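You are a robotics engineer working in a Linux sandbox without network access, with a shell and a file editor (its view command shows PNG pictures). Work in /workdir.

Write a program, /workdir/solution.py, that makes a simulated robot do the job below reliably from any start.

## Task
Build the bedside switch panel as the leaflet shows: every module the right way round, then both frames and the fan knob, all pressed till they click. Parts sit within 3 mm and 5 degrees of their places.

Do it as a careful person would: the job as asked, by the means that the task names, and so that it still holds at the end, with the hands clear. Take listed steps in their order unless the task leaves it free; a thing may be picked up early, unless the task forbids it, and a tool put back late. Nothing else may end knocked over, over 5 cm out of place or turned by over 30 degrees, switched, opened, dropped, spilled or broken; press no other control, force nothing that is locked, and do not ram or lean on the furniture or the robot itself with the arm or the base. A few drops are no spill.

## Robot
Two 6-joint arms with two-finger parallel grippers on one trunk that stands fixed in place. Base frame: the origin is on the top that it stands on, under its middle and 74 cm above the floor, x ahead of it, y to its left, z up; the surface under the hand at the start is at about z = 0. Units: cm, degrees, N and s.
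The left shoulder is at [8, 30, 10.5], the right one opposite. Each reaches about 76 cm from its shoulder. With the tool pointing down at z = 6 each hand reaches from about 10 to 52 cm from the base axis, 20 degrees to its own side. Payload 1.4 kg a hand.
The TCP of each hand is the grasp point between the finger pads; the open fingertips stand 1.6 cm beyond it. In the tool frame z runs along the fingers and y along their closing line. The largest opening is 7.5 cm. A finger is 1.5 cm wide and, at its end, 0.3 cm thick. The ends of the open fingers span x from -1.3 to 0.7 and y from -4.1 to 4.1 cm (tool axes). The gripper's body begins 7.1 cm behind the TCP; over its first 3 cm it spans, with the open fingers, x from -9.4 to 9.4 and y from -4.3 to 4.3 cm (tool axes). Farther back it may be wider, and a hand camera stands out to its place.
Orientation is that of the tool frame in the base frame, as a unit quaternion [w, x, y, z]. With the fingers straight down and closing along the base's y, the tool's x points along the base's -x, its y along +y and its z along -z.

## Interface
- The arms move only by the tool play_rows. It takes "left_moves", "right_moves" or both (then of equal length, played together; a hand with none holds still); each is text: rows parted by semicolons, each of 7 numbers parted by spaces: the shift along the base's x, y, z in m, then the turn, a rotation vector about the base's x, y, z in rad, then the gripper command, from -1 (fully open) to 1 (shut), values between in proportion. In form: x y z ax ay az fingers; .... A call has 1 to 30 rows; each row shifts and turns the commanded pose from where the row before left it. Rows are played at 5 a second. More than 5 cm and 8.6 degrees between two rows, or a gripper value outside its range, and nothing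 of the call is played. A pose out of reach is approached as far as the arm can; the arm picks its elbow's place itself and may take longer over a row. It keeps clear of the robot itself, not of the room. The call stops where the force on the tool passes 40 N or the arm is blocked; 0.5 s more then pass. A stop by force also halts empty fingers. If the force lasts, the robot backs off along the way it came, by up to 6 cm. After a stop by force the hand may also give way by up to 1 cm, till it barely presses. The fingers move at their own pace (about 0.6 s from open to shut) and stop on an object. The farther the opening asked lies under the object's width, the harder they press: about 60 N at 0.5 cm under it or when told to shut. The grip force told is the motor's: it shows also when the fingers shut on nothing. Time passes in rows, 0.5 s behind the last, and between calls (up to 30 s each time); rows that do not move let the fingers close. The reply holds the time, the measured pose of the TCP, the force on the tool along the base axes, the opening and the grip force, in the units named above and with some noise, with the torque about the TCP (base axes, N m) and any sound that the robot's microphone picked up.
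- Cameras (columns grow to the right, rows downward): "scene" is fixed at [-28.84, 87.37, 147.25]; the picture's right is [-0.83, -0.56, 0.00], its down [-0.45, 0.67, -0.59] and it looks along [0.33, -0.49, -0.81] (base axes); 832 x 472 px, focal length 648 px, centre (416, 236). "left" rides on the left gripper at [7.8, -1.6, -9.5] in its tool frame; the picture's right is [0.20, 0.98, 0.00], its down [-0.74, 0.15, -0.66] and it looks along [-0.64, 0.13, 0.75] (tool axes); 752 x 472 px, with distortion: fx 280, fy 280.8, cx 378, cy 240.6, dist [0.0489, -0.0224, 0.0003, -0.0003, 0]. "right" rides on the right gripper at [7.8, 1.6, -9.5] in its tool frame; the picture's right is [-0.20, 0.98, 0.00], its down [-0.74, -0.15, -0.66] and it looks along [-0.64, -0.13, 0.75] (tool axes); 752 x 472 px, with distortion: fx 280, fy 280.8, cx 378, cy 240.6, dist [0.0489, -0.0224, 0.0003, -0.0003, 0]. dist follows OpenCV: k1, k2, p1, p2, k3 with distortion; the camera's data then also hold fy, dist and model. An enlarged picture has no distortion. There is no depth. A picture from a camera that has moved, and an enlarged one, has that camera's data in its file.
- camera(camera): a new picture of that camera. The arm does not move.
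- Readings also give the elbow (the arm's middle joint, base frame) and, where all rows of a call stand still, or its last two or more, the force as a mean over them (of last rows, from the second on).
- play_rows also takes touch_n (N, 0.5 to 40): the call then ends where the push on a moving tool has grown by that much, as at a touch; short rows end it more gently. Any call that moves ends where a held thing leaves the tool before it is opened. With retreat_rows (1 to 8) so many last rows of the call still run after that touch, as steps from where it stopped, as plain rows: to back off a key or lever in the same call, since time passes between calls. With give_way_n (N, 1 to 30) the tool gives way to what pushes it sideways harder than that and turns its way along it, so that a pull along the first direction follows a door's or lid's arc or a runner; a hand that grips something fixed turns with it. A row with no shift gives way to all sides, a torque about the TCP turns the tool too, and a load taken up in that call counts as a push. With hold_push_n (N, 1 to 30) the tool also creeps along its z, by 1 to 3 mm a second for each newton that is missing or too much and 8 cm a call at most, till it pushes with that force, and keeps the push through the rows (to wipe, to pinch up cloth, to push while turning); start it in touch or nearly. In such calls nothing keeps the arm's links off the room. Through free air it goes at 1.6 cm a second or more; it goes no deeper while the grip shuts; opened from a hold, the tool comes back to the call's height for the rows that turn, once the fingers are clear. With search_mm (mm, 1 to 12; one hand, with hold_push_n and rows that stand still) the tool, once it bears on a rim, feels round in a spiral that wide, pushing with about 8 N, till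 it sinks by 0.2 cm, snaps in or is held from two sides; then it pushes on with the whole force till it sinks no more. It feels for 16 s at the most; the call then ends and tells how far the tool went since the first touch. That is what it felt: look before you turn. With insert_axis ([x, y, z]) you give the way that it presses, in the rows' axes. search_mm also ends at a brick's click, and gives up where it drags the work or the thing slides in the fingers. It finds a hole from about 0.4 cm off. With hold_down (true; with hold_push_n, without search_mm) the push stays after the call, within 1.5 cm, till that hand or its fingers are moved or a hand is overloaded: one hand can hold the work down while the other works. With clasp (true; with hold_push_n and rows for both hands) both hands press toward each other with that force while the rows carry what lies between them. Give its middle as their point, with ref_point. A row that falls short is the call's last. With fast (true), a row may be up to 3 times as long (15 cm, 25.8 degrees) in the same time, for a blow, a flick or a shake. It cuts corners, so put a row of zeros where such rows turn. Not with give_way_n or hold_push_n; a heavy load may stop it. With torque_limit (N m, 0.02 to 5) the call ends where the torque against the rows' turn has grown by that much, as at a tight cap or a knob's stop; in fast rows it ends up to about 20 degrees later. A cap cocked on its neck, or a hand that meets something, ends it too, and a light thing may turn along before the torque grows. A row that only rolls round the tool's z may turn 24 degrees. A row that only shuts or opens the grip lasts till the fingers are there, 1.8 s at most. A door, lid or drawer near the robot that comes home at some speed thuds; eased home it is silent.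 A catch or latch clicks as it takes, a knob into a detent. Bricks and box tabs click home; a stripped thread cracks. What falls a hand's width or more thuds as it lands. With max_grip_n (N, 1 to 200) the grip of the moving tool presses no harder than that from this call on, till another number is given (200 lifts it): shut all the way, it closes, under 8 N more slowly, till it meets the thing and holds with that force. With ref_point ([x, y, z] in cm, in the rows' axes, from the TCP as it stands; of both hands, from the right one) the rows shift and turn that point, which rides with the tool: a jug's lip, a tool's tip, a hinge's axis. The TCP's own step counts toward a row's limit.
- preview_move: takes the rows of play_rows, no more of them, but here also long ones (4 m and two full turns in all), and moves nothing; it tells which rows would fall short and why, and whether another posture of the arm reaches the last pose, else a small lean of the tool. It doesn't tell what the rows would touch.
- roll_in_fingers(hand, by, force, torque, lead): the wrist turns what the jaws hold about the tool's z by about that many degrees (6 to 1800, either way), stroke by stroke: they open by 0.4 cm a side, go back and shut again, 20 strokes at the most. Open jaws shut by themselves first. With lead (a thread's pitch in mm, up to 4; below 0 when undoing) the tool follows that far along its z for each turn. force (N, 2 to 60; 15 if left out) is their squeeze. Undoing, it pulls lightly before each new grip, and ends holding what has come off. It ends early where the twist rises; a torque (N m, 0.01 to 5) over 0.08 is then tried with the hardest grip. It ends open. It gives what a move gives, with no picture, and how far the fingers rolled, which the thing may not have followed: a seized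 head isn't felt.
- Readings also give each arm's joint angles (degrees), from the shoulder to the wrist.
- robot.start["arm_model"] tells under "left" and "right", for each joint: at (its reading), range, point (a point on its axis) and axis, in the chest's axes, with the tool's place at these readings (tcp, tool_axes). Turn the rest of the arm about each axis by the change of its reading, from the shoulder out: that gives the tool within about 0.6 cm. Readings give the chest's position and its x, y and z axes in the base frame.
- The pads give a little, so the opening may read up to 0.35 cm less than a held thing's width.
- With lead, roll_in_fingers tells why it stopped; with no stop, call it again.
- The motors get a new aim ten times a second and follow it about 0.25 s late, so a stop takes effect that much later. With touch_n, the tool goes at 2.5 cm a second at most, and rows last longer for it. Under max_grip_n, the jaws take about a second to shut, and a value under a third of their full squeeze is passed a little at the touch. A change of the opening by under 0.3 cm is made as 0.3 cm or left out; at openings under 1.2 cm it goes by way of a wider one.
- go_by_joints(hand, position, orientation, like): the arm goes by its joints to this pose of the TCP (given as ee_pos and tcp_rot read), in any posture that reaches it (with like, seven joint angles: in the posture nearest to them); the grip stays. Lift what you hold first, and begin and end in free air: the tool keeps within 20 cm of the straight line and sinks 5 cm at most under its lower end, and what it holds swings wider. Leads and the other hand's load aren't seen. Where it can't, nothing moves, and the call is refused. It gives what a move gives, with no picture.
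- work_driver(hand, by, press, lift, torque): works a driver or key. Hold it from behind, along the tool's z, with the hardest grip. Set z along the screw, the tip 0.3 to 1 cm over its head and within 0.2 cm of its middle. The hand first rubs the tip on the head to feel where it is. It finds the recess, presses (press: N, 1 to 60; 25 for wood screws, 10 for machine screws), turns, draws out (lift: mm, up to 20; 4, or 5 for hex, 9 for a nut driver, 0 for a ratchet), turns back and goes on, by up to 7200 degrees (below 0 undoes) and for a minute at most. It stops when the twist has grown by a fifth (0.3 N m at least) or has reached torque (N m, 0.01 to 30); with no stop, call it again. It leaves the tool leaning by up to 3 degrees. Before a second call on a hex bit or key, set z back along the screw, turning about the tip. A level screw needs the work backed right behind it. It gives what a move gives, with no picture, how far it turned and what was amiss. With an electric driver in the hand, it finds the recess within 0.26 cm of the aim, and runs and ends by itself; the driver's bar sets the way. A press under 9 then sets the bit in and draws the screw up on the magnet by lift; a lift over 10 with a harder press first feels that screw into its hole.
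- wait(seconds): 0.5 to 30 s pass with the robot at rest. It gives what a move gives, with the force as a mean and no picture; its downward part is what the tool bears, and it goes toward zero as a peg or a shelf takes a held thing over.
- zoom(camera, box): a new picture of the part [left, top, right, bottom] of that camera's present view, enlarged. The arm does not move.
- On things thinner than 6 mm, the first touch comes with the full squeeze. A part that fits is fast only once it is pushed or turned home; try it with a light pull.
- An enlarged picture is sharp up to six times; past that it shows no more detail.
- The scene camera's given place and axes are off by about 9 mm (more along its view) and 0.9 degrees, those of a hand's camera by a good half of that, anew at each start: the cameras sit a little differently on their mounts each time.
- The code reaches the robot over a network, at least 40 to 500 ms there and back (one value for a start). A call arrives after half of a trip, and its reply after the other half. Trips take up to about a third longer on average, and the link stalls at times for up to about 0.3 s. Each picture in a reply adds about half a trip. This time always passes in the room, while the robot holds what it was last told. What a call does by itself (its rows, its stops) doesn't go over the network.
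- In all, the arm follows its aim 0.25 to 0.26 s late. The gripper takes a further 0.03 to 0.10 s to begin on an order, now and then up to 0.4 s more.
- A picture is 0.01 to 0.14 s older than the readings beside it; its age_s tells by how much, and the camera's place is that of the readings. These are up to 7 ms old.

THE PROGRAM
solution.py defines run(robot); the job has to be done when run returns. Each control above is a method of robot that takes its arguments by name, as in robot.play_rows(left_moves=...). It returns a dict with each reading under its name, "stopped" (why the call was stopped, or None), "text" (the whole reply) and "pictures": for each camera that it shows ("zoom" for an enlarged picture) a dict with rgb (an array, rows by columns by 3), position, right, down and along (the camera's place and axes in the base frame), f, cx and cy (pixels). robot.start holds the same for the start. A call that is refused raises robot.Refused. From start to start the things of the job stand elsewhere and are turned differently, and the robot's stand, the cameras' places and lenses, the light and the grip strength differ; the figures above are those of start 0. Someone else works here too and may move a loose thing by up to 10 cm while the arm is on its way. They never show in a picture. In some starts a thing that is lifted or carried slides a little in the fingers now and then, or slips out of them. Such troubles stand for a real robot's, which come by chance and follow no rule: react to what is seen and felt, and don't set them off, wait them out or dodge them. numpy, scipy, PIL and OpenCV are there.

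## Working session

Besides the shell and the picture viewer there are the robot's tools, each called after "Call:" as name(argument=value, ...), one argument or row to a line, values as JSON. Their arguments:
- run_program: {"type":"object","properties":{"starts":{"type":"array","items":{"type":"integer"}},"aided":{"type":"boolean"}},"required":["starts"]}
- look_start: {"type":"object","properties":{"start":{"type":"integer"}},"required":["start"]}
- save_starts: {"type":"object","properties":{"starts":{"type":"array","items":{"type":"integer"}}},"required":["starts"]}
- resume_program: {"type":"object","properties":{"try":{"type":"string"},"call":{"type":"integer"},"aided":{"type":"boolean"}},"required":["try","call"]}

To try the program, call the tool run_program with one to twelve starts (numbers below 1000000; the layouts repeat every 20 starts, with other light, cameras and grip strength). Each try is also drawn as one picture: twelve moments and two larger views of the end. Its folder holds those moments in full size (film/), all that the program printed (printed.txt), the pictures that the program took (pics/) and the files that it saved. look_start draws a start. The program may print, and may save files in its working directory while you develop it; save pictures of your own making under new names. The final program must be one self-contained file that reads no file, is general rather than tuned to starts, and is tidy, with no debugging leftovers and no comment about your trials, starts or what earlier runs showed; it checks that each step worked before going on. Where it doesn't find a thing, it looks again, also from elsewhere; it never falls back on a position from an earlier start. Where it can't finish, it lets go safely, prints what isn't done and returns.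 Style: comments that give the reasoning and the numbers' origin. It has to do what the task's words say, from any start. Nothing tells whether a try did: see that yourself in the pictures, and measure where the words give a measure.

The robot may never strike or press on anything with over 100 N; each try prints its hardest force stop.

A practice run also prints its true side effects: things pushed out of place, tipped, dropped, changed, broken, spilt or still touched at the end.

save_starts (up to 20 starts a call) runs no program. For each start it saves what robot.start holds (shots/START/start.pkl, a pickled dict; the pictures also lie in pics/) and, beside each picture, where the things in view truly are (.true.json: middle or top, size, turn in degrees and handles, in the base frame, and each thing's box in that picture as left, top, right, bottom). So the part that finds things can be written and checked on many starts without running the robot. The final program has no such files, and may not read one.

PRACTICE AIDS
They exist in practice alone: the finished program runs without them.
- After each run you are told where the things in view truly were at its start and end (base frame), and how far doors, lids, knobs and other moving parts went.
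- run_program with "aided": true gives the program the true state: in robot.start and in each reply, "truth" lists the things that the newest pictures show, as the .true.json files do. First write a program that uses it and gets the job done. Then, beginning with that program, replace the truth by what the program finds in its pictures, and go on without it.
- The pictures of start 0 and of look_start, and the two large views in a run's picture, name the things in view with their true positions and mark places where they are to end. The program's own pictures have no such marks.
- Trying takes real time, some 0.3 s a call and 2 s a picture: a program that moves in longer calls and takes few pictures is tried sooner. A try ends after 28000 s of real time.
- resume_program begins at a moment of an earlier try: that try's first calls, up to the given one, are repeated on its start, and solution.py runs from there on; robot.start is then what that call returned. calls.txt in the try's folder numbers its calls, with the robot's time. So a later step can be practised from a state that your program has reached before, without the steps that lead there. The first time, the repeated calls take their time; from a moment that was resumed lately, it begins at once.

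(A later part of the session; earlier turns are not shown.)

```bash
cd /workdir; cat src/p8*.py
```

```text
# ---------------------------------------------------------------- the job

# Where the left tool goes to look round (x, y, yaw, lean), about as high as its wrist lets it look down.
# Between them these views show every spot of its half of the table at least twice, and the panel thrice.
LOOKOUTS = [(30, 32, -60, 5), (34, 23, -45, 5), (34, 11, -45, 10), (30, 8, -105, 10), (26, 8, -90, 5),
            (18, 14, -15, 5), (22, 11, 15, 5), (28, 32, 45, 5), (28, 38, 60, 5)]
WAITING = (24, 35, 0, 5)

# Every part's seat on the panel, in the leaflet's order; a cap ends on the rim, a frame on the panel.
SEATS = [(kind, shift(u * PITCH, v * ROW, RIM + CAP_HEIGHT + 0.03)) for kind, u, v, _ in SLOTS]
SEATS += [("frame", shift(0, v * ROW, FRAME_HEIGHT + 0.04)) for v in (1, -1)] + [("knob", shift(0, ROW, 3.1))]
ENTRY = {"frame": 1.4, "knob": 1.1}  # how high over its seat a part begins to go in; a module, by its body
CLOSE_REACHES = (0.6, 0.4, 0.25, 0.15, 0.1)


def lookout(hand, x, y, yaw, lean):
    return tool_pose((x, y * SIDE[hand], 17), yaw * SIDE[hand], lean)


def around(shape, T, margin):
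    """Points that frame a shape with a margin, for an enlarged picture."""
    return (apply(T, shape.corners)[:, None] + margin * np.r_[np.eye(3)[:2], -np.eye(3)[:2]]).reshape(-1, 3)


class Job:
    def __init__(self, robot):
        self.link = Link(robot)
        self.arms = {hand: Arm(self.link, hand) for hand in SIDE}
        self.working = None  # the arm that is not waiting at its side
        self.panel, self.boards, self.parts, self.refuted = None, {}, [], []
        self.fitted, self.open_seats = [], list(SEATS)

    # ------------------------------------------------------------ knowing where things are

    @property
    def bases(self):
        return [self.panel, *self.boards.values()]

    def others(self, part=None):
        """All things that stand on the table, but for one."""
        held = [arm.part for arm in self.arms.values()]
        return [thing for thing in self.bases + self.parts if thing is not part and thing not in held]

    def missing(self):
        names = [kind for kind, _ in self.open_seats]
        for part in self.parts:
            names.remove(part.kind)
        return names

    def first_survey(self):
        """Looks round with both hands, and calibrates them on what they see. Tells whether that worked."""
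        views = []
        for hand, arm in self.arms.items():
            for place in LOOKOUTS:
                arm.play(arm.rows([inverse(hand, lookout(hand, *place))]))
                views.append(arm.look())
            arm.play(arm.rows([inverse(hand, lookout(hand, *WAITING))]))
        landmarks = calibrate({hand: arm.calibration for hand, arm in self.arms.items()}, views)
        if landmarks:
            self.panel, *boards = landmarks
            self.boards = dict(zip(SIDE, boards))
            self.add_parts(views, SIDE, False)
        return bool(landmarks)

    def survey(self, hands, fallen=False):
        """Looks round anew on the sides of these hands, as something is not where it was."""
        views = []
        for arm in sorted((self.arms[hand] for hand in hands), key=lambda arm: arm is not self.working):
            self.use(arm)
            if not arm.part:
                arm.set_opening(FULL_OPENING)
            ground = Ground(self.others())
            for place in LOOKOUTS:
                arm.travel(lookout(arm.hand, *place), ground)
                views.append(arm.calibration.prepare(arm.look()))
        area = self.panel.T[:2, 3] - 15, self.panel.T[:2, 3] + 15
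        yaws = heading(self.panel.T[:3, X]) + np.arange(-60, 61, 3.0)
        poses = search(PANEL, shift(z=PANEL_TOP), views, area, yaws, 0.25, 8) + [self.panel.T]
        found = best_fit(self.panel.shape, poses, near(views, self.panel.middle), [], (0.8, 0.5, 0.3, 0.2), (0.6, 0.1, 0.3, 2))
        if found.score > 0.35:
            self.panel.T = level(found.T, PANEL_TOP)
        self.boards.update({hand: find_board(views, hand, self.panel) for hand in hands})
        self.add_parts(views, hands, fallen)

    def add_parts(self, views, hands, fallen):
        """Puts what the views show of the hands' sides in the place of what was known of them."""
        held = [arm.part for arm in self.arms.values()]
        self.parts = [part for part in self.parts if part in held or all(part.middle[Y] * SIDE[hand] < -3 for hand in hands)]
        for all_ways in (False, True)[:1 + fallen]:
            self.parts += find_parts(views, hands, self.missing(), self.others(), self.bases, all_ways, self.refuted)

    def survey_near(self, point, fallen=False):
        """A thing is moved by 10 cm at the most, so from further out it stays on its side."""
        self.survey([hand for hand in SIDE if point[Y] * SIDE[hand] > -10], fallen)

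    def find_again(self, part, view):
        """Fits a loose part in a close view. Tells whether it is still there."""
        others = self.others(part)
        found = Fit(part.T)
        for x, y in ((0, 0), (0.6, 0), (-0.6, 0), (0, 0.6), (0, -0.6)):
            if found.score < 0.7:
                tried = refit(part.shape, shift(x, y) @ part.T, [view], others, self.bases, CLOSE_REACHES, 0.4, 3)
                found = max(found, tried, key=lambda option: option.score * (option.count > 20))
        there = Thing(part.shape, found.T)
        self.note("again", view, part.kind, found, part.T)
        if found.score < 0.5 or colour_misfits(there, [part.kind], [view], others)[0] > 7:
            self.refuted.append(part)
            return False
        part.T = found.T
        read_mark(part, [view], others)
        return True

    def find_in_hand(self, arm, view):
        """Measures how the part sits in the fingers. Their pads leave it free to slide and tip in their plane."""
        def tried(x, z, lean, slide, tip):
            hold = shift(x, 0, TIP + z) @ spin(Y, lean) @ shift(z=-TIP) @ arm.hold
            axes = np.kron(np.eye(2), hold[:3, :3])
            slack = axes.T @ np.diag(np.square([slide, 0.1, slide, 0.4, tip, 0.4])) @ axes
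            return fit(arm.part.shape, arm.T @ hold, [view], [], CLOSE_REACHES, slack)

        found = tried(0, 0, 0, 0.25, 0.6)
        # A dark foot before a dark slot may pass for a tipped one, so a slip has to fit clearly better.
        if found.score < 0.8:
            slips = [tried(x, z, lean, 0.5, 6) for x, z in ((0, 0), (0.5, 0), (-0.5, 0), (0, 0.5)) for lean in (0, -12, 12)]
            slipped = max(slips, key=lambda option: option.score)
            if slipped.score > found.score + 0.08:
                found = slipped
        self.note("hand", view, arm.part.kind, found, arm.T @ arm.hold)
        if found.score > 0.45:
            arm.hold = inv(arm.T) @ found.T
        arm.part.T = arm.T @ arm.hold

    def find_panel_again(self, arm, view):
        """The panel's pose as this view has it, or None if it is not where it was."""
        def tried(step):
            T = self.panel.T @ shift(step * PITCH)
            return fit(self.panel.shape, T, [view], [arm.part], CLOSE_REACHES, slack_of(T, 0.4, 0.2, 0.5, 1))

        # Moved by just a pitch it would still fit in part, so these places are tried too.
        found, *shifted = map(tried, (0, -1, 1))
        self.note("panel", view, "panel", found, self.panel.T, [round(other.score, 2) for other in shifted])
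        if found.score < 0.55 or found.count < 30 or found.score < max(other.score for other in shifted) - 0.03:
            return None
        self.panel.T = level(found.T, PANEL_TOP)
        return found.T

    def note(self, *args):
        pass

    # ------------------------------------------------------------ handling a part

    def use(self, arm):
        """Only one arm works at a time; the other one waits at its side."""
        if self.working not in (None, arm):
            self.working.travel(lookout(self.working.hand, *WAITING), Ground(self.others()))
        self.working = arm

    def let_go(self, arm):
        if arm.part:
            arm.part.T = arm.T @ arm.hold
        arm.part = None
        arm.set_opening(max(arm.opening, arm.width) + PLAY)
        arm.rise(HOVER, pause=3)

    def lost(self, arm):
        """Tells whether the part has left the fingers, and then looks for it."""
        if arm.holds:
            return False
        self.parts.remove(arm.part)
        self.let_go(arm)
        self.survey(SIDE, fallen=True)
        return True

    def take(self, part, step):
        """Takes a part up. Tells whether the hand holds it; if not, what is known has been renewed."""
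        arm, planned = step.arm, part.T
        self.use(arm)
        arm.set_opening(step.width + PLAY)
        if not arm.travel(shift(z=HOVER) @ part.T @ step.grasp, Ground(self.others())):
            return False
        if not self.find_again(part, arm.look_at(around(part.shape, part.T, 2.0))):
            self.survey_near(part.middle, fallen=True)
            return False
        distance, angle = apart(planned, part.T)
        if distance > 1.0 or angle > 8:  # moved, or the other way round: that needs a new plan
            return False
        goal = part.T @ step.grasp
        arm.play(arm.line(shift(z=HOVER - 1) @ goal))
        if arm.lower(goal) < 0.4:
            # The closing pads centre the part and square it; the rest of the tool's error stays in the hold.
            arm.part, arm.width = part, step.width
            arm.hold = inv(step.grasp @ nudge(gap(goal, arm.T) * [1, 0, 1, 0, 1, 0]))
            arm.set_opening(0)
            arm.play(arm.still(2))
            if arm.holds:
                arm.rise(HOVER)
                return not self.lost(arm)
        arm.width = step.width
        arm.bar(goal)
        self.let_go(arm)
        self.survey_near(part.middle, fallen=True)
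        return False

    def put_down(self, arm, place):
        """Puts the part down on a free place. Tells whether the hand is empty now."""
        part, goal = arm.part, place @ inv(arm.hold)
        arrived = arm.travel(shift(z=HOVER) @ goal, Ground(self.others()))
        if self.lost(arm):
            return True
        if not arrived:
            return False
        self.find_in_hand(arm, arm.look_at(around(part.shape, arm.T @ arm.hold, 2.0)))
        goal = place @ inv(arm.hold)
        # Aimed 0.5 cm too deep, so that it surely stands; something is in the way if it stops as much too high.
        if arm.lower(shift(z=-0.5) @ goal) < 1.1:
            self.let_go(arm)
            part.T = shift(z=place[Z, 3] - part.T[Z, 3]) @ part.T
            return True
        arm.bar(goal)
        arm.rise(HOVER - 1)
        self.survey_near(place[:3, 3])
        return self.lost(arm)

    def put_aside(self, arm):
        """Empties the hand, on any free place that it reaches."""
        for _ in range(3):
            arm.part.T = arm.T @ arm.hold
            grasps = Grasps([(inv(arm.hold), arm.width, 0, False)])
            step = plan_aside([arm], Ground(self.others()), arm.part, grasps, True, self.panel.middle)
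            if step is None or self.put_down(arm, step.place):
                break
        if arm.part:
            arm.lower(shift(z=-20) @ arm.T)
            self.let_go(arm)

    def put_in(self, arm, seat):
        """Presses the part into its seat on the panel. Tells whether it clicked; the hand ends empty."""
        part = arm.part
        for _ in range(5):
            arrived = arm.travel(shift(z=HOVER) @ self.panel.T @ seat @ inv(arm.hold), Ground(self.others()))
            if self.lost(arm):
                return False
            view = arm.look_at(np.r_[around(part.shape, arm.T @ arm.hold, 1.0), around(part.shape, self.panel.T @ seat, 4.0)])
            self.find_in_hand(arm, view)
            read_mark(part, [view], [])
            if not arrived or apart(part.T, self.panel.T @ seat)[1] > 30:
                break
            panel = self.find_panel_again(arm, view)
            if panel is None:
                self.survey([arm.hand])
                continue
            if leeway(arm.calibration.joints(panel @ seat @ inv(arm.hold))) < 0:
                break
            if self.guide_in(arm, panel @ seat, panel[:3, X] * self.free_side(seat)):
                self.let_go(arm)
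                part.T = self.panel.T @ seat
                return self.link.latched()  # if it came loose again, it stands in its seat to be taken anew
            arm.rise((panel @ seat)[Z, 3] + HOVER - (arm.T @ arm.hold)[Z, 3])
        if not self.lost(arm):
            self.put_aside(arm)
        return False

    def free_side(self, seat):
        """Which way along the row a module has no neighbour yet, if it has one on the other side."""
        sides = [np.sign(seat[X, 3] - other[X, 3]) for _, other in self.fitted
                 if np.array_equal(seat[1:, 3], other[1:, 3]) and abs(seat[X, 3] - other[X, 3]) < 1.6 * PITCH]
        return np.sum(sides)

    def guide_in(self, arm, place, aside):
        """Lowers the part to its place and presses it. Tells whether its latch took."""
        entry = ENTRY.get(arm.part.kind, MODULE_HEIGHT - CAP_HEIGHT)
        goal = place @ inv(arm.hold)
        # The joints trail their aims by a millimetre or two. Coming down in stages, each stage makes good
        # what the last one fell short by.
        self.link.sounds = ""
        for over in (1.0, 0.6, 0.4, 0.3):
            arm.play(arm.line(shift(z=entry + over) @ goal))
            self.note("off", gap(place, arm.T @ arm.hold))
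            if over < 1 and np.hypot(*gap(place, arm.T @ arm.hold)[:2]) < 0.07:
                break
        regripped = False
        for _ in range(4):
            height = arm.press(place @ inv(arm.hold), entry, aside)
            self.note("off", gap(place, arm.T @ arm.hold))
            if self.link.latched() or not arm.holds:
                break
            if height > 0.45:
                if not arm.feel_for_hole():
                    break
            elif regripped:
                break
            else:  # down, yet no click: the fingertips may bear on the panel
                arm.regrip(0.2)
                regripped = True
        return self.link.latched()

    # ------------------------------------------------------------ the leaflet's steps

    def next_step(self, kind, seat):
        """The part of this kind that is easiest to bring to the seat, and the first step for it."""
        arms = list(self.arms.values())
        turns = (0,) if KINDS[kind].marks else KINDS[kind].turns
        goals = self.panel.T @ seat @ spin(Z, np.array(turns, float))
        parts = [part for part in self.parts if part.kind == kind]
        for all_ways in (False, True):
            steps = [(part, plan(arms, Ground(self.others(part)), part, goals, all_ways)) for part in parts]
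            steps = [(part, step) for part, step in steps if step]
            if steps:
                return min(steps, key=lambda option: option[1].cost)
        # No finger gets round it: a neighbour has to make way.
        pairs = [(np.linalg.norm(part.middle - other.middle) - other.shape.radius, part, other)
                 for part in parts for other in self.parts if other is not part]
        for distance, part, other in sorted(pairs, key=lambda pair: pair[0]):
            step = plan_aside(arms, Ground(self.others(other)), other, grasps_of(other.shape, True), False, part.middle)
            if step and distance < 10:
                return other, step
        return None, None

    def install(self, kind, seat):
        """Brings a part of this kind to its seat. Tells whether it clicked in."""
        searches = 0
        for _ in range(14):
            part, step = self.next_step(kind, seat)
            self.note("step", kind, part, step)
            if step is None:
                searches += 1
                if searches > 2:
                    break
                self.survey(SIDE, fallen=True)
            elif self.take(part, step):
                if not step.last:
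                    if not self.put_down(step.arm, step.place):
                        self.put_aside(step.arm)
                elif self.put_in(step.arm, inv(self.panel.T) @ step.place):
                    self.parts.remove(part)
                    self.fitted.append((part.shape, seat))
                    self.panel.shape = panel_shape(self.fitted)
                    return True
        return False

    def build(self):
        if not any(self.first_survey() for _ in range(3)):
            return
        while self.open_seats and self.install(*self.open_seats[0]):
            self.open_seats.pop(0)

    def clear_hands(self):
        if self.working:
            if self.working.part:
                self.put_aside(self.working)
            self.use(None)


def run(robot):
    job = Job(robot)
    try:
        job.build()
    except robot.Refused as refusal:
        print("A call was refused:", refusal)
    job.clear_hands()
    if job.open_seats:
        print("Not fitted:", ", ".join(kind for kind, _ in job.open_seats))
    else:
        print("All modules, both frames and the knob clicked in.")
```

```bash
cd /workdir; cat src/p3*.py src/p4*.py
```

```text
# ---------------------------------------------------------------- fitting shapes to pictures

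class Thing:
    """A shape at a pose in the base frame."""

    def __init__(self, shape, T, kind=None):
        self.shape, self.T, self.kind = shape, T, kind
        self.sure = False  # of which way its mark points

    @property
    def middle(self):
        return apply(self.T, self.shape.middle[None])[0]


class View:
    """A picture with the camera's pose (T) and a mask of what the fingers leave in sight."""

    def __init__(self, picture, hand, opening):
        self.hand, self.opening, self.rgb = hand, opening, picture["rgb"]
        self.image = self.rgb.astype(np.float32) + 12  # the 12 levels damp the grain in ratios
        self.focal = np.array([picture["f"], picture.get("fy", picture["f"])])
        self.centre = np.array([picture["cx"], picture["cy"]]) - 0.5
        self.distortion = picture.get("dist", (0.0, 0.0))[:2]
        axes = np.stack([picture["right"], picture["down"], picture["along"]], 1)
        self.T = self.told = pose(Rotation.from_matrix(axes).as_matrix(), picture["position"])
        self.white = np.ones(3, np.float32)
        self.clear = np.pad(np.ones(np.subtract(self.rgb.shape[:2], 6), np.uint8), 3)

    def blur(self):
        """The lens's blur in pixels, by how much a further blur of 1.5 flattens the strongest steps."""
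        light = self.image.mean(-1) ** 2
        fine, coarse = (np.hypot(*np.gradient(image)) for image in (light, cv2.GaussianBlur(light, (0, 0), 1.5)))
        steps = (coarse > np.percentile(coarse, 98)) & (fine >= 0.9 * cv2.dilate(fine, np.ones((3, 3))))
        return 1.5 / np.sqrt(np.median(fine[steps] / coarse[steps]) ** 2 - 1)

    def sharpen(self, blur):
        """Makes a soft picture about as crisp as the sharpest cameras' 0.68 pixels, so that scores compare."""
        detail = self.image - cv2.GaussianBlur(self.image, (0, 0), 1)
        self.image = np.maximum(self.image + 2.5 * max(float(blur) ** 2 - 0.68 ** 2, 0) * detail, 0.7 * self.image)

    def mask_fingers(self, seat):
        self.T = seat
        tips, roots = both_fingers(FINGER_OUTLINE[2:7], self.opening), both_fingers(FINGER_ROOT, self.opening)
        pieces = tips + [np.r_[tip[[0, -1]], root] for tip, root in zip(tips, roots)]
        for piece in pieces + [np.concatenate(roots)[1::2]]:
            hull = cv2.convexHull(self.project(piece).astype(np.int32))
            cv2.fillPoly(self.clear, [hull], 0)
            cv2.polylines(self.clear, [hull], True, 0, 9)

    def project(self, points):
        local = (points - self.T[:3, 3]) @ self.T[:3, :3]
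        ray = local[..., :2] / np.maximum(local[..., 2:], 0.1)
        square = np.minimum((ray ** 2).sum(-1, keepdims=True), 3.0)  # the picture's corner is at 2.5
        return ray * (1 + self.distortion[0] * square + self.distortion[1] * square ** 2) * self.focal + self.centre

    def sample(self, pixels, image=None, border=cv2.BORDER_REPLICATE):
        grid = pixels.astype(np.float32).reshape(len(pixels), -1, 2)
        image = self.image if image is None else image
        return cv2.remap(image, grid, None, cv2.INTER_LINEAR, borderMode=border).reshape(*pixels.shape[:-1], -1)

    def shows(self, points, things):
        """Which points are in the picture and hidden neither by the fingers nor by the things."""
        shown = self.sample(self.project(points), self.clear, cv2.BORDER_CONSTANT)[:, 0] > 0
        for thing in things:
            back = inv(thing.T)
            local = apply(back, points)
            ray = apply(back, self.T[None, :3, 3]) - local + 1e-9
            # Boxes are shrunk a little, so that they don't hide their own edges.
            ends = (thing.shape.boxes[:, :, None] + np.array([0.03, -0.03])[:, None, None] - local) / ray
            enters, leaves = ends.min(1).max(-1), ends.max(1).min(-1)
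            shown &= ~((leaves > np.maximum(enters, 0)) & (enters < 1)).any(0)
        return shown


def edges_in_sight(view, thing, others):
    shape = thing.shape
    to_eye = apply(inv(thing.T), view.T[None, :3, 3]) - shape.points
    facing = (shape.normals * to_eye[:, None]).sum(-1) > 0
    index = np.flatnonzero(np.where(shape.rounded, facing[:, 0] != facing[:, 1], facing.any(1)))
    if len(index) == 0:
        return index
    return index[view.shows(apply(thing.T, shape.points[index]), [thing, *others])]


def probe(view, thing, index, reach):
    """Looks across each edge point, `reach` cm either way, for the three strongest steps in colour.

    Gives their offsets in pixels, their strengths, how the point moves across its edge with each
    of the pose's six numbers, and the pixels per cm there.
    """
    points, along = thing.shape.points[index], thing.shape.along[index]
    moves = [np.broadcast_to(axis, points.shape) for axis in np.eye(3)]
    moves += [np.radians(np.cross(axis, points)) for axis in np.eye(3)] + [along]
    pixels = view.project(apply(thing.T, points))
    flow = (view.project(apply(thing.T, points + 1e-3 * np.array(moves))) - pixels) / 1e-3
    tangent = flow[6] / (np.linalg.norm(flow[6], axis=1, keepdims=True) + 1e-9)
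    normal = tangent[:, ::-1] * [-1, 1]
    slopes = (flow[:6] * normal).sum(-1).T
    scale = np.linalg.norm(slopes[:, :3], axis=1)
    half = int(np.clip(reach * np.median(scale), 2, 40)) + 2
    steps = np.arange(-half, half + 1.0)
    spread = np.linspace(-0.4, 0.4, 5)[:, None, None] * thing.shape.spacing * flow[6]
    profile = view.sample((pixels + spread)[:, :, None] + steps[:, None] * normal[:, None]).mean(0)
    light = profile ** 2  # about the light itself, in which a lens blurs both sides of a step alike
    contrast = np.linalg.norm(light[:, 2:] - light[:, :-2], axis=-1)
    before, here, after = contrast[:, :-2], contrast[:, 1:-1], contrast[:, 2:]
    peak = (here >= before) & (here > after)
    offsets = steps[2:-2] + 0.5 * peak * (before - after) / np.minimum(before - 2 * here + after, -1e-6)
    # As a ratio a step is as strong in shadow as in light; 0.25 in its logarithm stands well over the grain.
    ratio = (np.log(profile[:, 3:-1] / profile[:, 1:-3]) ** 2).sum(-1)
    strength = peak * ratio / (ratio + 0.25 ** 2)
    best = np.argsort(-strength, axis=1)[:, :3]
    return np.take_along_axis(offsets, best, 1), np.take_along_axis(strength, best, 1), slopes, scale


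class Fit:
    """A pose found by `fit`: how well it matches (0 to 1), on how many points, how firmly."""

    def __init__(self, T, score=0.0, count=0, information=np.zeros((6, 6))):
        self.T, self.score, self.count, self.information = T, score, count, information


def fit(shape, T, views, others, reaches, slack):
    """Moves a shape from the pose T till its edges lie on the pictures' edges.

    Each round searches as far as the next of `reaches` (cm). `slack` is how far the pose is
    expected to be off, as a covariance of its six numbers.
    """
    thing, stiffness = Thing(shape, T), inv(slack)
    for reach in reaches:
        sights = [(view, edges_in_sight(view, thing, others)) for view in views]
        found = [probe(view, thing, index, reach) for view, index in sights if len(index) > 3]
        if not found:
            return Fit(T)
        offsets, strength, slopes, scale = (np.concatenate(part) for part in zip(*found))
        strayed, x = gap(T, thing.T), np.zeros(6)
        for part in (0.5, 0.35, 0.25):
            width = np.maximum(part * reach * scale, 0.6)[:, None]
            pull = strength * np.exp(-0.5 * ((offsets - (slopes @ x)[:, None]) / width) ** 2)
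            total = pull.sum(1) + 1e-9
            aim = (pull * offsets).sum(1) / total
            weighted = slopes.T * (total / (total + 0.3) / width[:, 0] ** 2)
            information = weighted @ slopes
            x = np.linalg.solve(information + stiffness, weighted @ aim - stiffness @ strayed)
        thing.T = thing.T @ nudge(x)
    width = np.maximum(0.06 * scale, 0.8)[:, None]
    match = (strength * np.exp(-0.5 * ((offsets - (slopes @ x)[:, None]) / width) ** 2)).max(1)
    return Fit(thing.T, match.mean(), len(match), information)


def slack_of(T, along, up, tilt, turn):
    """The covariance for a thing that lies on a level face: cm along and up, degrees of tilt and turn."""
    axes = np.kron(np.eye(2), T[:3, :3])
    return axes.T @ np.diag(np.square([along, along, up, tilt, tilt, turn])) @ axes


def plan_view(views, area, z, cell, feature):
    """A feature of the pictures, laid on the plane at height z and averaged over the views."""
    xs, ys = (np.arange(low, high, cell) for low, high in zip(*area))
    points = np.stack([*np.meshgrid(xs, ys, indexing="ij"), np.full((len(xs), len(ys)), z)], -1).astype(np.float32)
    field, total = 0.0, 0.0
    for view in views:
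        pixels, ray = view.project(points), view.T[:3, 3] - points
        # A view counts by how finely it shows the cell: in full from about 20 cm, looking down.
        weight = np.minimum(1, 20 * ray[..., Z] / (ray ** 2).sum(-1))
        weight *= cv2.erode(view.sample(pixels, view.clear, cv2.BORDER_CONSTANT), np.ones((3, 3)))
        field = field + weight * feature(np.log(view.sample(pixels) / view.white))
        total = total + weight
    return field / (total + 0.15)


def edginess(plan):
    """Each cell's edge as a complex number of twice its direction's angle, so that both signs of a
    step add up over the views, while grain, moving shadows and edges at other heights cancel out."""
    plan = cv2.GaussianBlur(plan, (0, 0), 0.6)
    slope = np.gradient(plan, axis=0) + 1j * np.gradient(plan, axis=1)
    return -(slope ** 2).sum(-1) / ((np.abs(slope) ** 2).sum(-1) + 0.1 ** 2)


def woodiness(plan):
    """Over 0 on the boards, whose red is more than 1.5 times their blue."""
    return np.clip((plan[..., 0] - plan[..., 2] - 0.4) / 0.15, -0.7, 1)


def best_matches(field, area, cell, points, directions, yaws, count):
    """The level poses at which a pattern of points best matches a field; with `directions`, of edges."""
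    size = [fft.next_fast_len(n + int(np.abs(points[:, :2]).max() * 1.5 / cell)) for n in field.shape]
    spectrum = fft.fft2(field.astype(np.complex64), size)
    scores = []
    for yaw in yaws:
        pattern = np.zeros(size, np.complex64)
        cells = np.round(apply(spin(Z, yaw), points)[:, :2] / cell).astype(int)
        np.add.at(pattern, tuple(cells.T), 1 if directions is None else np.exp(2j * np.radians(directions + yaw)))
        scores.append(fft.ifft2(spectrum * np.conj(fft.fft2(pattern))).real[:field.shape[0], :field.shape[1]])
    scores = np.array(scores)
    peaks = np.argwhere(scores == ndimage.maximum_filter(scores, (3, 7, 7), mode="wrap"))
    peaks = peaks[np.argsort(-scores[tuple(peaks.T)])[:count]]
    return [shift(area[0][X] + i * cell, area[0][Y] + j * cell) @ spin(Z, yaws[k]) for k, i, j in peaks]


def search(shape, rest, views, area, yaws, cell, count):
    """The likeliest poses of a shape that lies as in `rest`, by the edges of its top."""
    points, along = apply(rest, shape.points), shape.along @ rest[:3, :3].T
    top = (np.abs(along[:, Z]) < 0.2) & (points[:, Z] > points[:, Z].max() - 0.5)
    field = ndimage.gaussian_filter(plan_view(views, area, points[top, Z].mean(), cell, edginess), 1.0)
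    return [T @ rest for T in best_matches(field, area, cell, points[top], heading(along[top]), yaws, count)]


# ---------------------------------------------------------------- where the hands truly are

class Calibration:
    """What parts an arm's readings from the truth: an offset and a sag in each joint, the place of
    the arm's root, and the camera's seat on the hand."""

    # Spreads of the offsets (degrees), the sag (degrees per N m), the root (cm) and of the turn that
    # the fingers leave open in the seat (degrees). The robot's description has the hand up to 6 degrees
    # off but only some millimetres, so the large offsets are in the wrist.
    SPREAD = np.array([0.7, 0.6, 0.6, 3.0, 1.5, 3.0] + [0.1, 0.1, 0.3] + [0.3, 0.3, 0.5] + [0.3] * 3)

    def __init__(self, hand, start, told_seat):
        self.hand, self.start, self.told_seat, self.finger_seat = hand, start, told_seat, told_seat
        self.white, self.blur = None, None
        self.set_errors(np.zeros(len(self.SPREAD)))

    def set_errors(self, errors):
        self.errors, self.seat = errors, nudge(np.r_[0, 0, 0, errors[12:]]) @ self.finger_seat
        # The root is counted from where it would leave the hand's first position true.
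        q = inverse(self.hand, self.start)
        self.root = shift(*(self.start - forward(self.hand, q + self.bend(q)))[:3, 3] + errors[9:12])

    def find_seat(self, views):
        """Finds the camera's seat from where the open fingers stand in its pictures."""
        for view in views:
            view.T = self.told_seat
        guesses = [shift(x, y, z) for x, y, z in itertools.product((-0.4, 0.4), repeat=3)]
        slack = np.diag(np.square([0.6] * 3 + [0.001] * 3))
        found = max((fit(OPEN_FINGERS, T, views[:3], [], (0.8, 0.5, 0.3), slack) for T in guesses),
                    key=lambda found: found.score)
        found = fit(OPEN_FINGERS, found.T, views, [], (0.3, 0.2, 0.15), slack)
        self.finger_seat = inv(found.T) @ self.told_seat
        self.set_errors(self.errors)
        return found.score

    def find_tone(self, views):
        """Measures the camera's blur, and takes the table's colour, the bulk of the bright pixels, as its white."""
        self.blur = np.median([view.blur() for view in views])
        pixels = np.concatenate([view.image[::8, ::8].reshape(-1, 3) for view in views])
        blue = pixels[:, 2]
        self.white = np.median(pixels[(blue > np.percentile(blue, 75)) & (blue < np.percentile(blue, 97))], axis=0)

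    def bend(self, q):
        return self.errors[:6] + np.r_[0, self.errors[6:9], 0, 0] * weight_torques(self.hand, q)

    def true(self, read):
        """The true pose of the tool for a pose that is read."""
        q = inverse(self.hand, read)
        return self.root @ forward(self.hand, q + self.bend(q))

    def joints(self, T):
        """The joint angles that are read when the tool truly is at T."""
        q = inverse(self.hand, inv(self.root) @ T)
        return q - self.bend(q)

    def rough_joints(self, T):
        """The same without the sag: good to half a degree, and quick for many poses."""
        return inverse(self.hand, inv(self.root) @ T) - self.errors[:6]

    def camera(self, told):
        """The true pose of the camera for a pose that a picture tells."""
        return self.true(told @ inv(self.told_seat)) @ self.seat

    def prepare(self, view):
        view.sharpen(self.blur)
        view.mask_fingers(self.seat)
        view.T, view.white = self.camera(view.told), self.white
        return view


class Sighting:
    """A landmark as one view shows it: its pose from the camera, and a weight for that pose."""

    def __init__(self, view, landmark, found):
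        self.view, self.landmark, self.seen = view, landmark, inv(view.T) @ found.T
        # Play in the joints leaves each view about 0.05 cm and 0.15 degrees off on its own.
        lever = np.eye(6)
        lever[:3, 3:] = np.radians(np.cross(np.eye(3), inv(self.seen)[:3, 3]))
        play = lever @ np.diag(np.square([0.05] * 3 + [0.15] * 3)) @ lever.T
        values, vectors = np.linalg.eigh(inv(inv(found.information + 1e-6 * np.eye(6)) + play))
        self.weight = np.sqrt(np.abs(values))[:, None] * vectors.T


def adjust(calibrations, sightings):
    """Finds the arms' errors and the landmarks' places on the table that best explain all sightings.

    Gives each sighting's misfit, in units of its own spread.
    """
    landmarks = list(dict.fromkeys(sighting.landmark for sighting in sightings))
    places, size = [landmark.T for landmark in landmarks], len(Calibration.SPREAD)
    told = np.array([sighting.view.told for sighting in sightings])
    seen = np.array([sighting.seen for sighting in sightings])
    weights = np.array([sighting.weight for sighting in sightings])
    hands = np.array([sighting.view.hand for sighting in sightings])

    def misfits(x):
        cameras = told.copy()
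        for calibration, errors in zip(calibrations, x[:2 * size].reshape(2, size)):
            calibration.set_errors(errors * Calibration.SPREAD)
            mine = hands == calibration.hand
            cameras[mine] = calibration.camera(told[mine])
        for landmark, place, (ahead, left, turn) in zip(landmarks, places, x[2 * size:].reshape(-1, 3)):
            landmark.T = place @ shift(ahead, left) @ spin(Z, turn)
        gaps = gap(cameras @ seen, np.array([sighting.landmark.T for sighting in sightings]))
        return (weights @ gaps[..., None])[..., 0]

    def residuals(x):
        errors = misfits(x)
        # A sighting that is far off is a wrong one, and is given ever less say.
        errors /= (1 + (errors ** 2).sum(1, keepdims=True) / 16) ** 0.25
        return np.r_[errors.ravel(), x[:2 * size], x[2 * size:] / 10]

    start = np.concatenate([c.errors / Calibration.SPREAD for c in calibrations] + [np.zeros(3 * len(landmarks))])
    return np.linalg.norm(misfits(least_squares(residuals, start, ftol=1e-4).x), axis=1)


def level(T, z):
    """The pose T laid flat at height z."""
    return shift(*T[:2, 3], z) @ spin(Z, heading(T[:3, X]))


def best_fit(shape, poses, views, others, reaches, spreads):
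    fits = [fit(shape, T, views, others, reaches, slack_of(T, *spreads)) for T in poses]
    return max(fits, key=lambda found: found.score * min(1, found.count / 60))


def find_panel(view, hints):
    """The empty panel in one view whose camera may still be 2 cm and 6 degrees off."""
    reaches, spreads = (1.5, 1.0, 0.7, 0.5, 0.3, 0.2, 0.2), (2.0, 1.5, 5.0, 4.0)
    poses = search(PANEL, shift(z=PANEL_TOP), [view], ((10, -25), (50, 25)), np.arange(0, 360, 4.0), 0.25, 10)
    best = best_fit(PANEL, poses + hints, [view], [], reaches, spreads)
    # The slots repeat, so a fit can lock a pitch off, or half a turn.
    for _ in range(2):
        poses = [best.T @ spin(Z, turn) @ shift(step * PITCH, rise)
                 for turn in (0, 180) for step, rise in ((0, 0), (-1, 0), (1, 0), (0, -0.7), (0, 0.7))]
        best = max(best, best_fit(PANEL, poses, [view], [], reaches, spreads), key=lambda found: found.score)
    return best


def near(views, point, distance=40.0):
    return [view for view in views if np.linalg.norm(view.T[:3, 3] - point) < distance]


def find_board(views, hand, panel):
    """The board on one hand's side: roughly by its wood, then by its edges."""
    area = ((8, 0), (58, 52)) if hand == "left" else ((8, -52), (58, 0))
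    mine = [view for view in views if view.hand == hand]
    wood = plan_view(mine, area, BOARD_TOP, 0.4, woodiness)
    inside = np.mgrid[-10.9:11:0.2, -12.9:13:0.2, 0:1].reshape(3, -1).T
    flat = best_matches(wood, area, 0.4, inside, None, np.arange(-180, 0, 3.0), 1)[0]
    poses = [flat @ shift(x, y, BOARD_TOP) for x in (-0.6, 0, 0.6) for y in (-0.6, 0, 0.6)]
    found = best_fit(BOARD, poses, mine, [panel], (0.8, 0.5, 0.3, 0.3), (1.0, 0.05, 0.1, 2.0))
    return Thing(BOARD, level(found.T, BOARD_TOP), "board")


def calibrate(calibrations, views):
    """Calibrates both arms on the panel and the boards. Gives these, or None if the views disagree."""
    def settle(sightings):
        misfits = adjust(list(calibrations.values()), sightings)
        for view in views:
            view.T = calibrations[view.hand].camera(view.told)
        return misfits

    def sight(landmarks, reaches, spreads):
        fits = [(view, mark, fit(mark.shape, mark.T, [view], [other for other in landmarks if other is not mark],
                                 reaches, slack_of(mark.T, *spreads)))
                for mark in landmarks for view in near(views, mark.middle)]
        return [Sighting(view, mark, found) for view, mark, found in fits
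                if found.count > 45 and found.score > (0.55 if mark.shape is PANEL else 0.45)]

    for hand, calibration in calibrations.items():
        mine = [view for view in views if view.hand == hand]
        calibration.find_seat(mine)
        calibration.find_tone(mine)
        for view in mine:
            calibration.prepare(view)
    # Views of the panel are tried till each hand has one that leaves no doubt.
    first, best = {}, dict.fromkeys(SIDE, 0.55)
    for view in sorted(views, key=lambda view: np.hypot(*(view.T[:2, 3] - (15, 0)))):
        if best[view.hand] < 0.78:
            found = find_panel(view, [found.T for _, found in first.values()])
            if found.score > best[view.hand] and found.count > 170:
                first[view.hand], best[view.hand] = (view, found), found.score
    if len(first) < 2:
        return None
    panel = Thing(PANEL, level(first["left"][1].T, PANEL_TOP), "panel")
    settle([Sighting(view, panel, found) for view, found in first.values()])
    settle(sight([panel], (0.8, 0.6, 0.4, 0.3, 0.2), (0.7, 0.5, 1.5, 1.5)))
    landmarks = [panel] + [find_board(views, hand, panel) for hand in SIDE]
    settle(sight(landmarks, (0.5, 0.3, 0.2), (0.3, 0.2, 0.7, 0.7)))
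    sightings = sight(landmarks, (0.3, 0.2), (0.2, 0.15, 0.5, 0.5))
    misfits = settle(sightings)
    agreed = [s.view.hand for s, misfit in zip(sightings, misfits) if s.landmark is panel and misfit < 6]
    calibrate.info = misfits, agreed
    return landmarks if min(agreed.count(hand) for hand in SIDE) >= 3 else None
```

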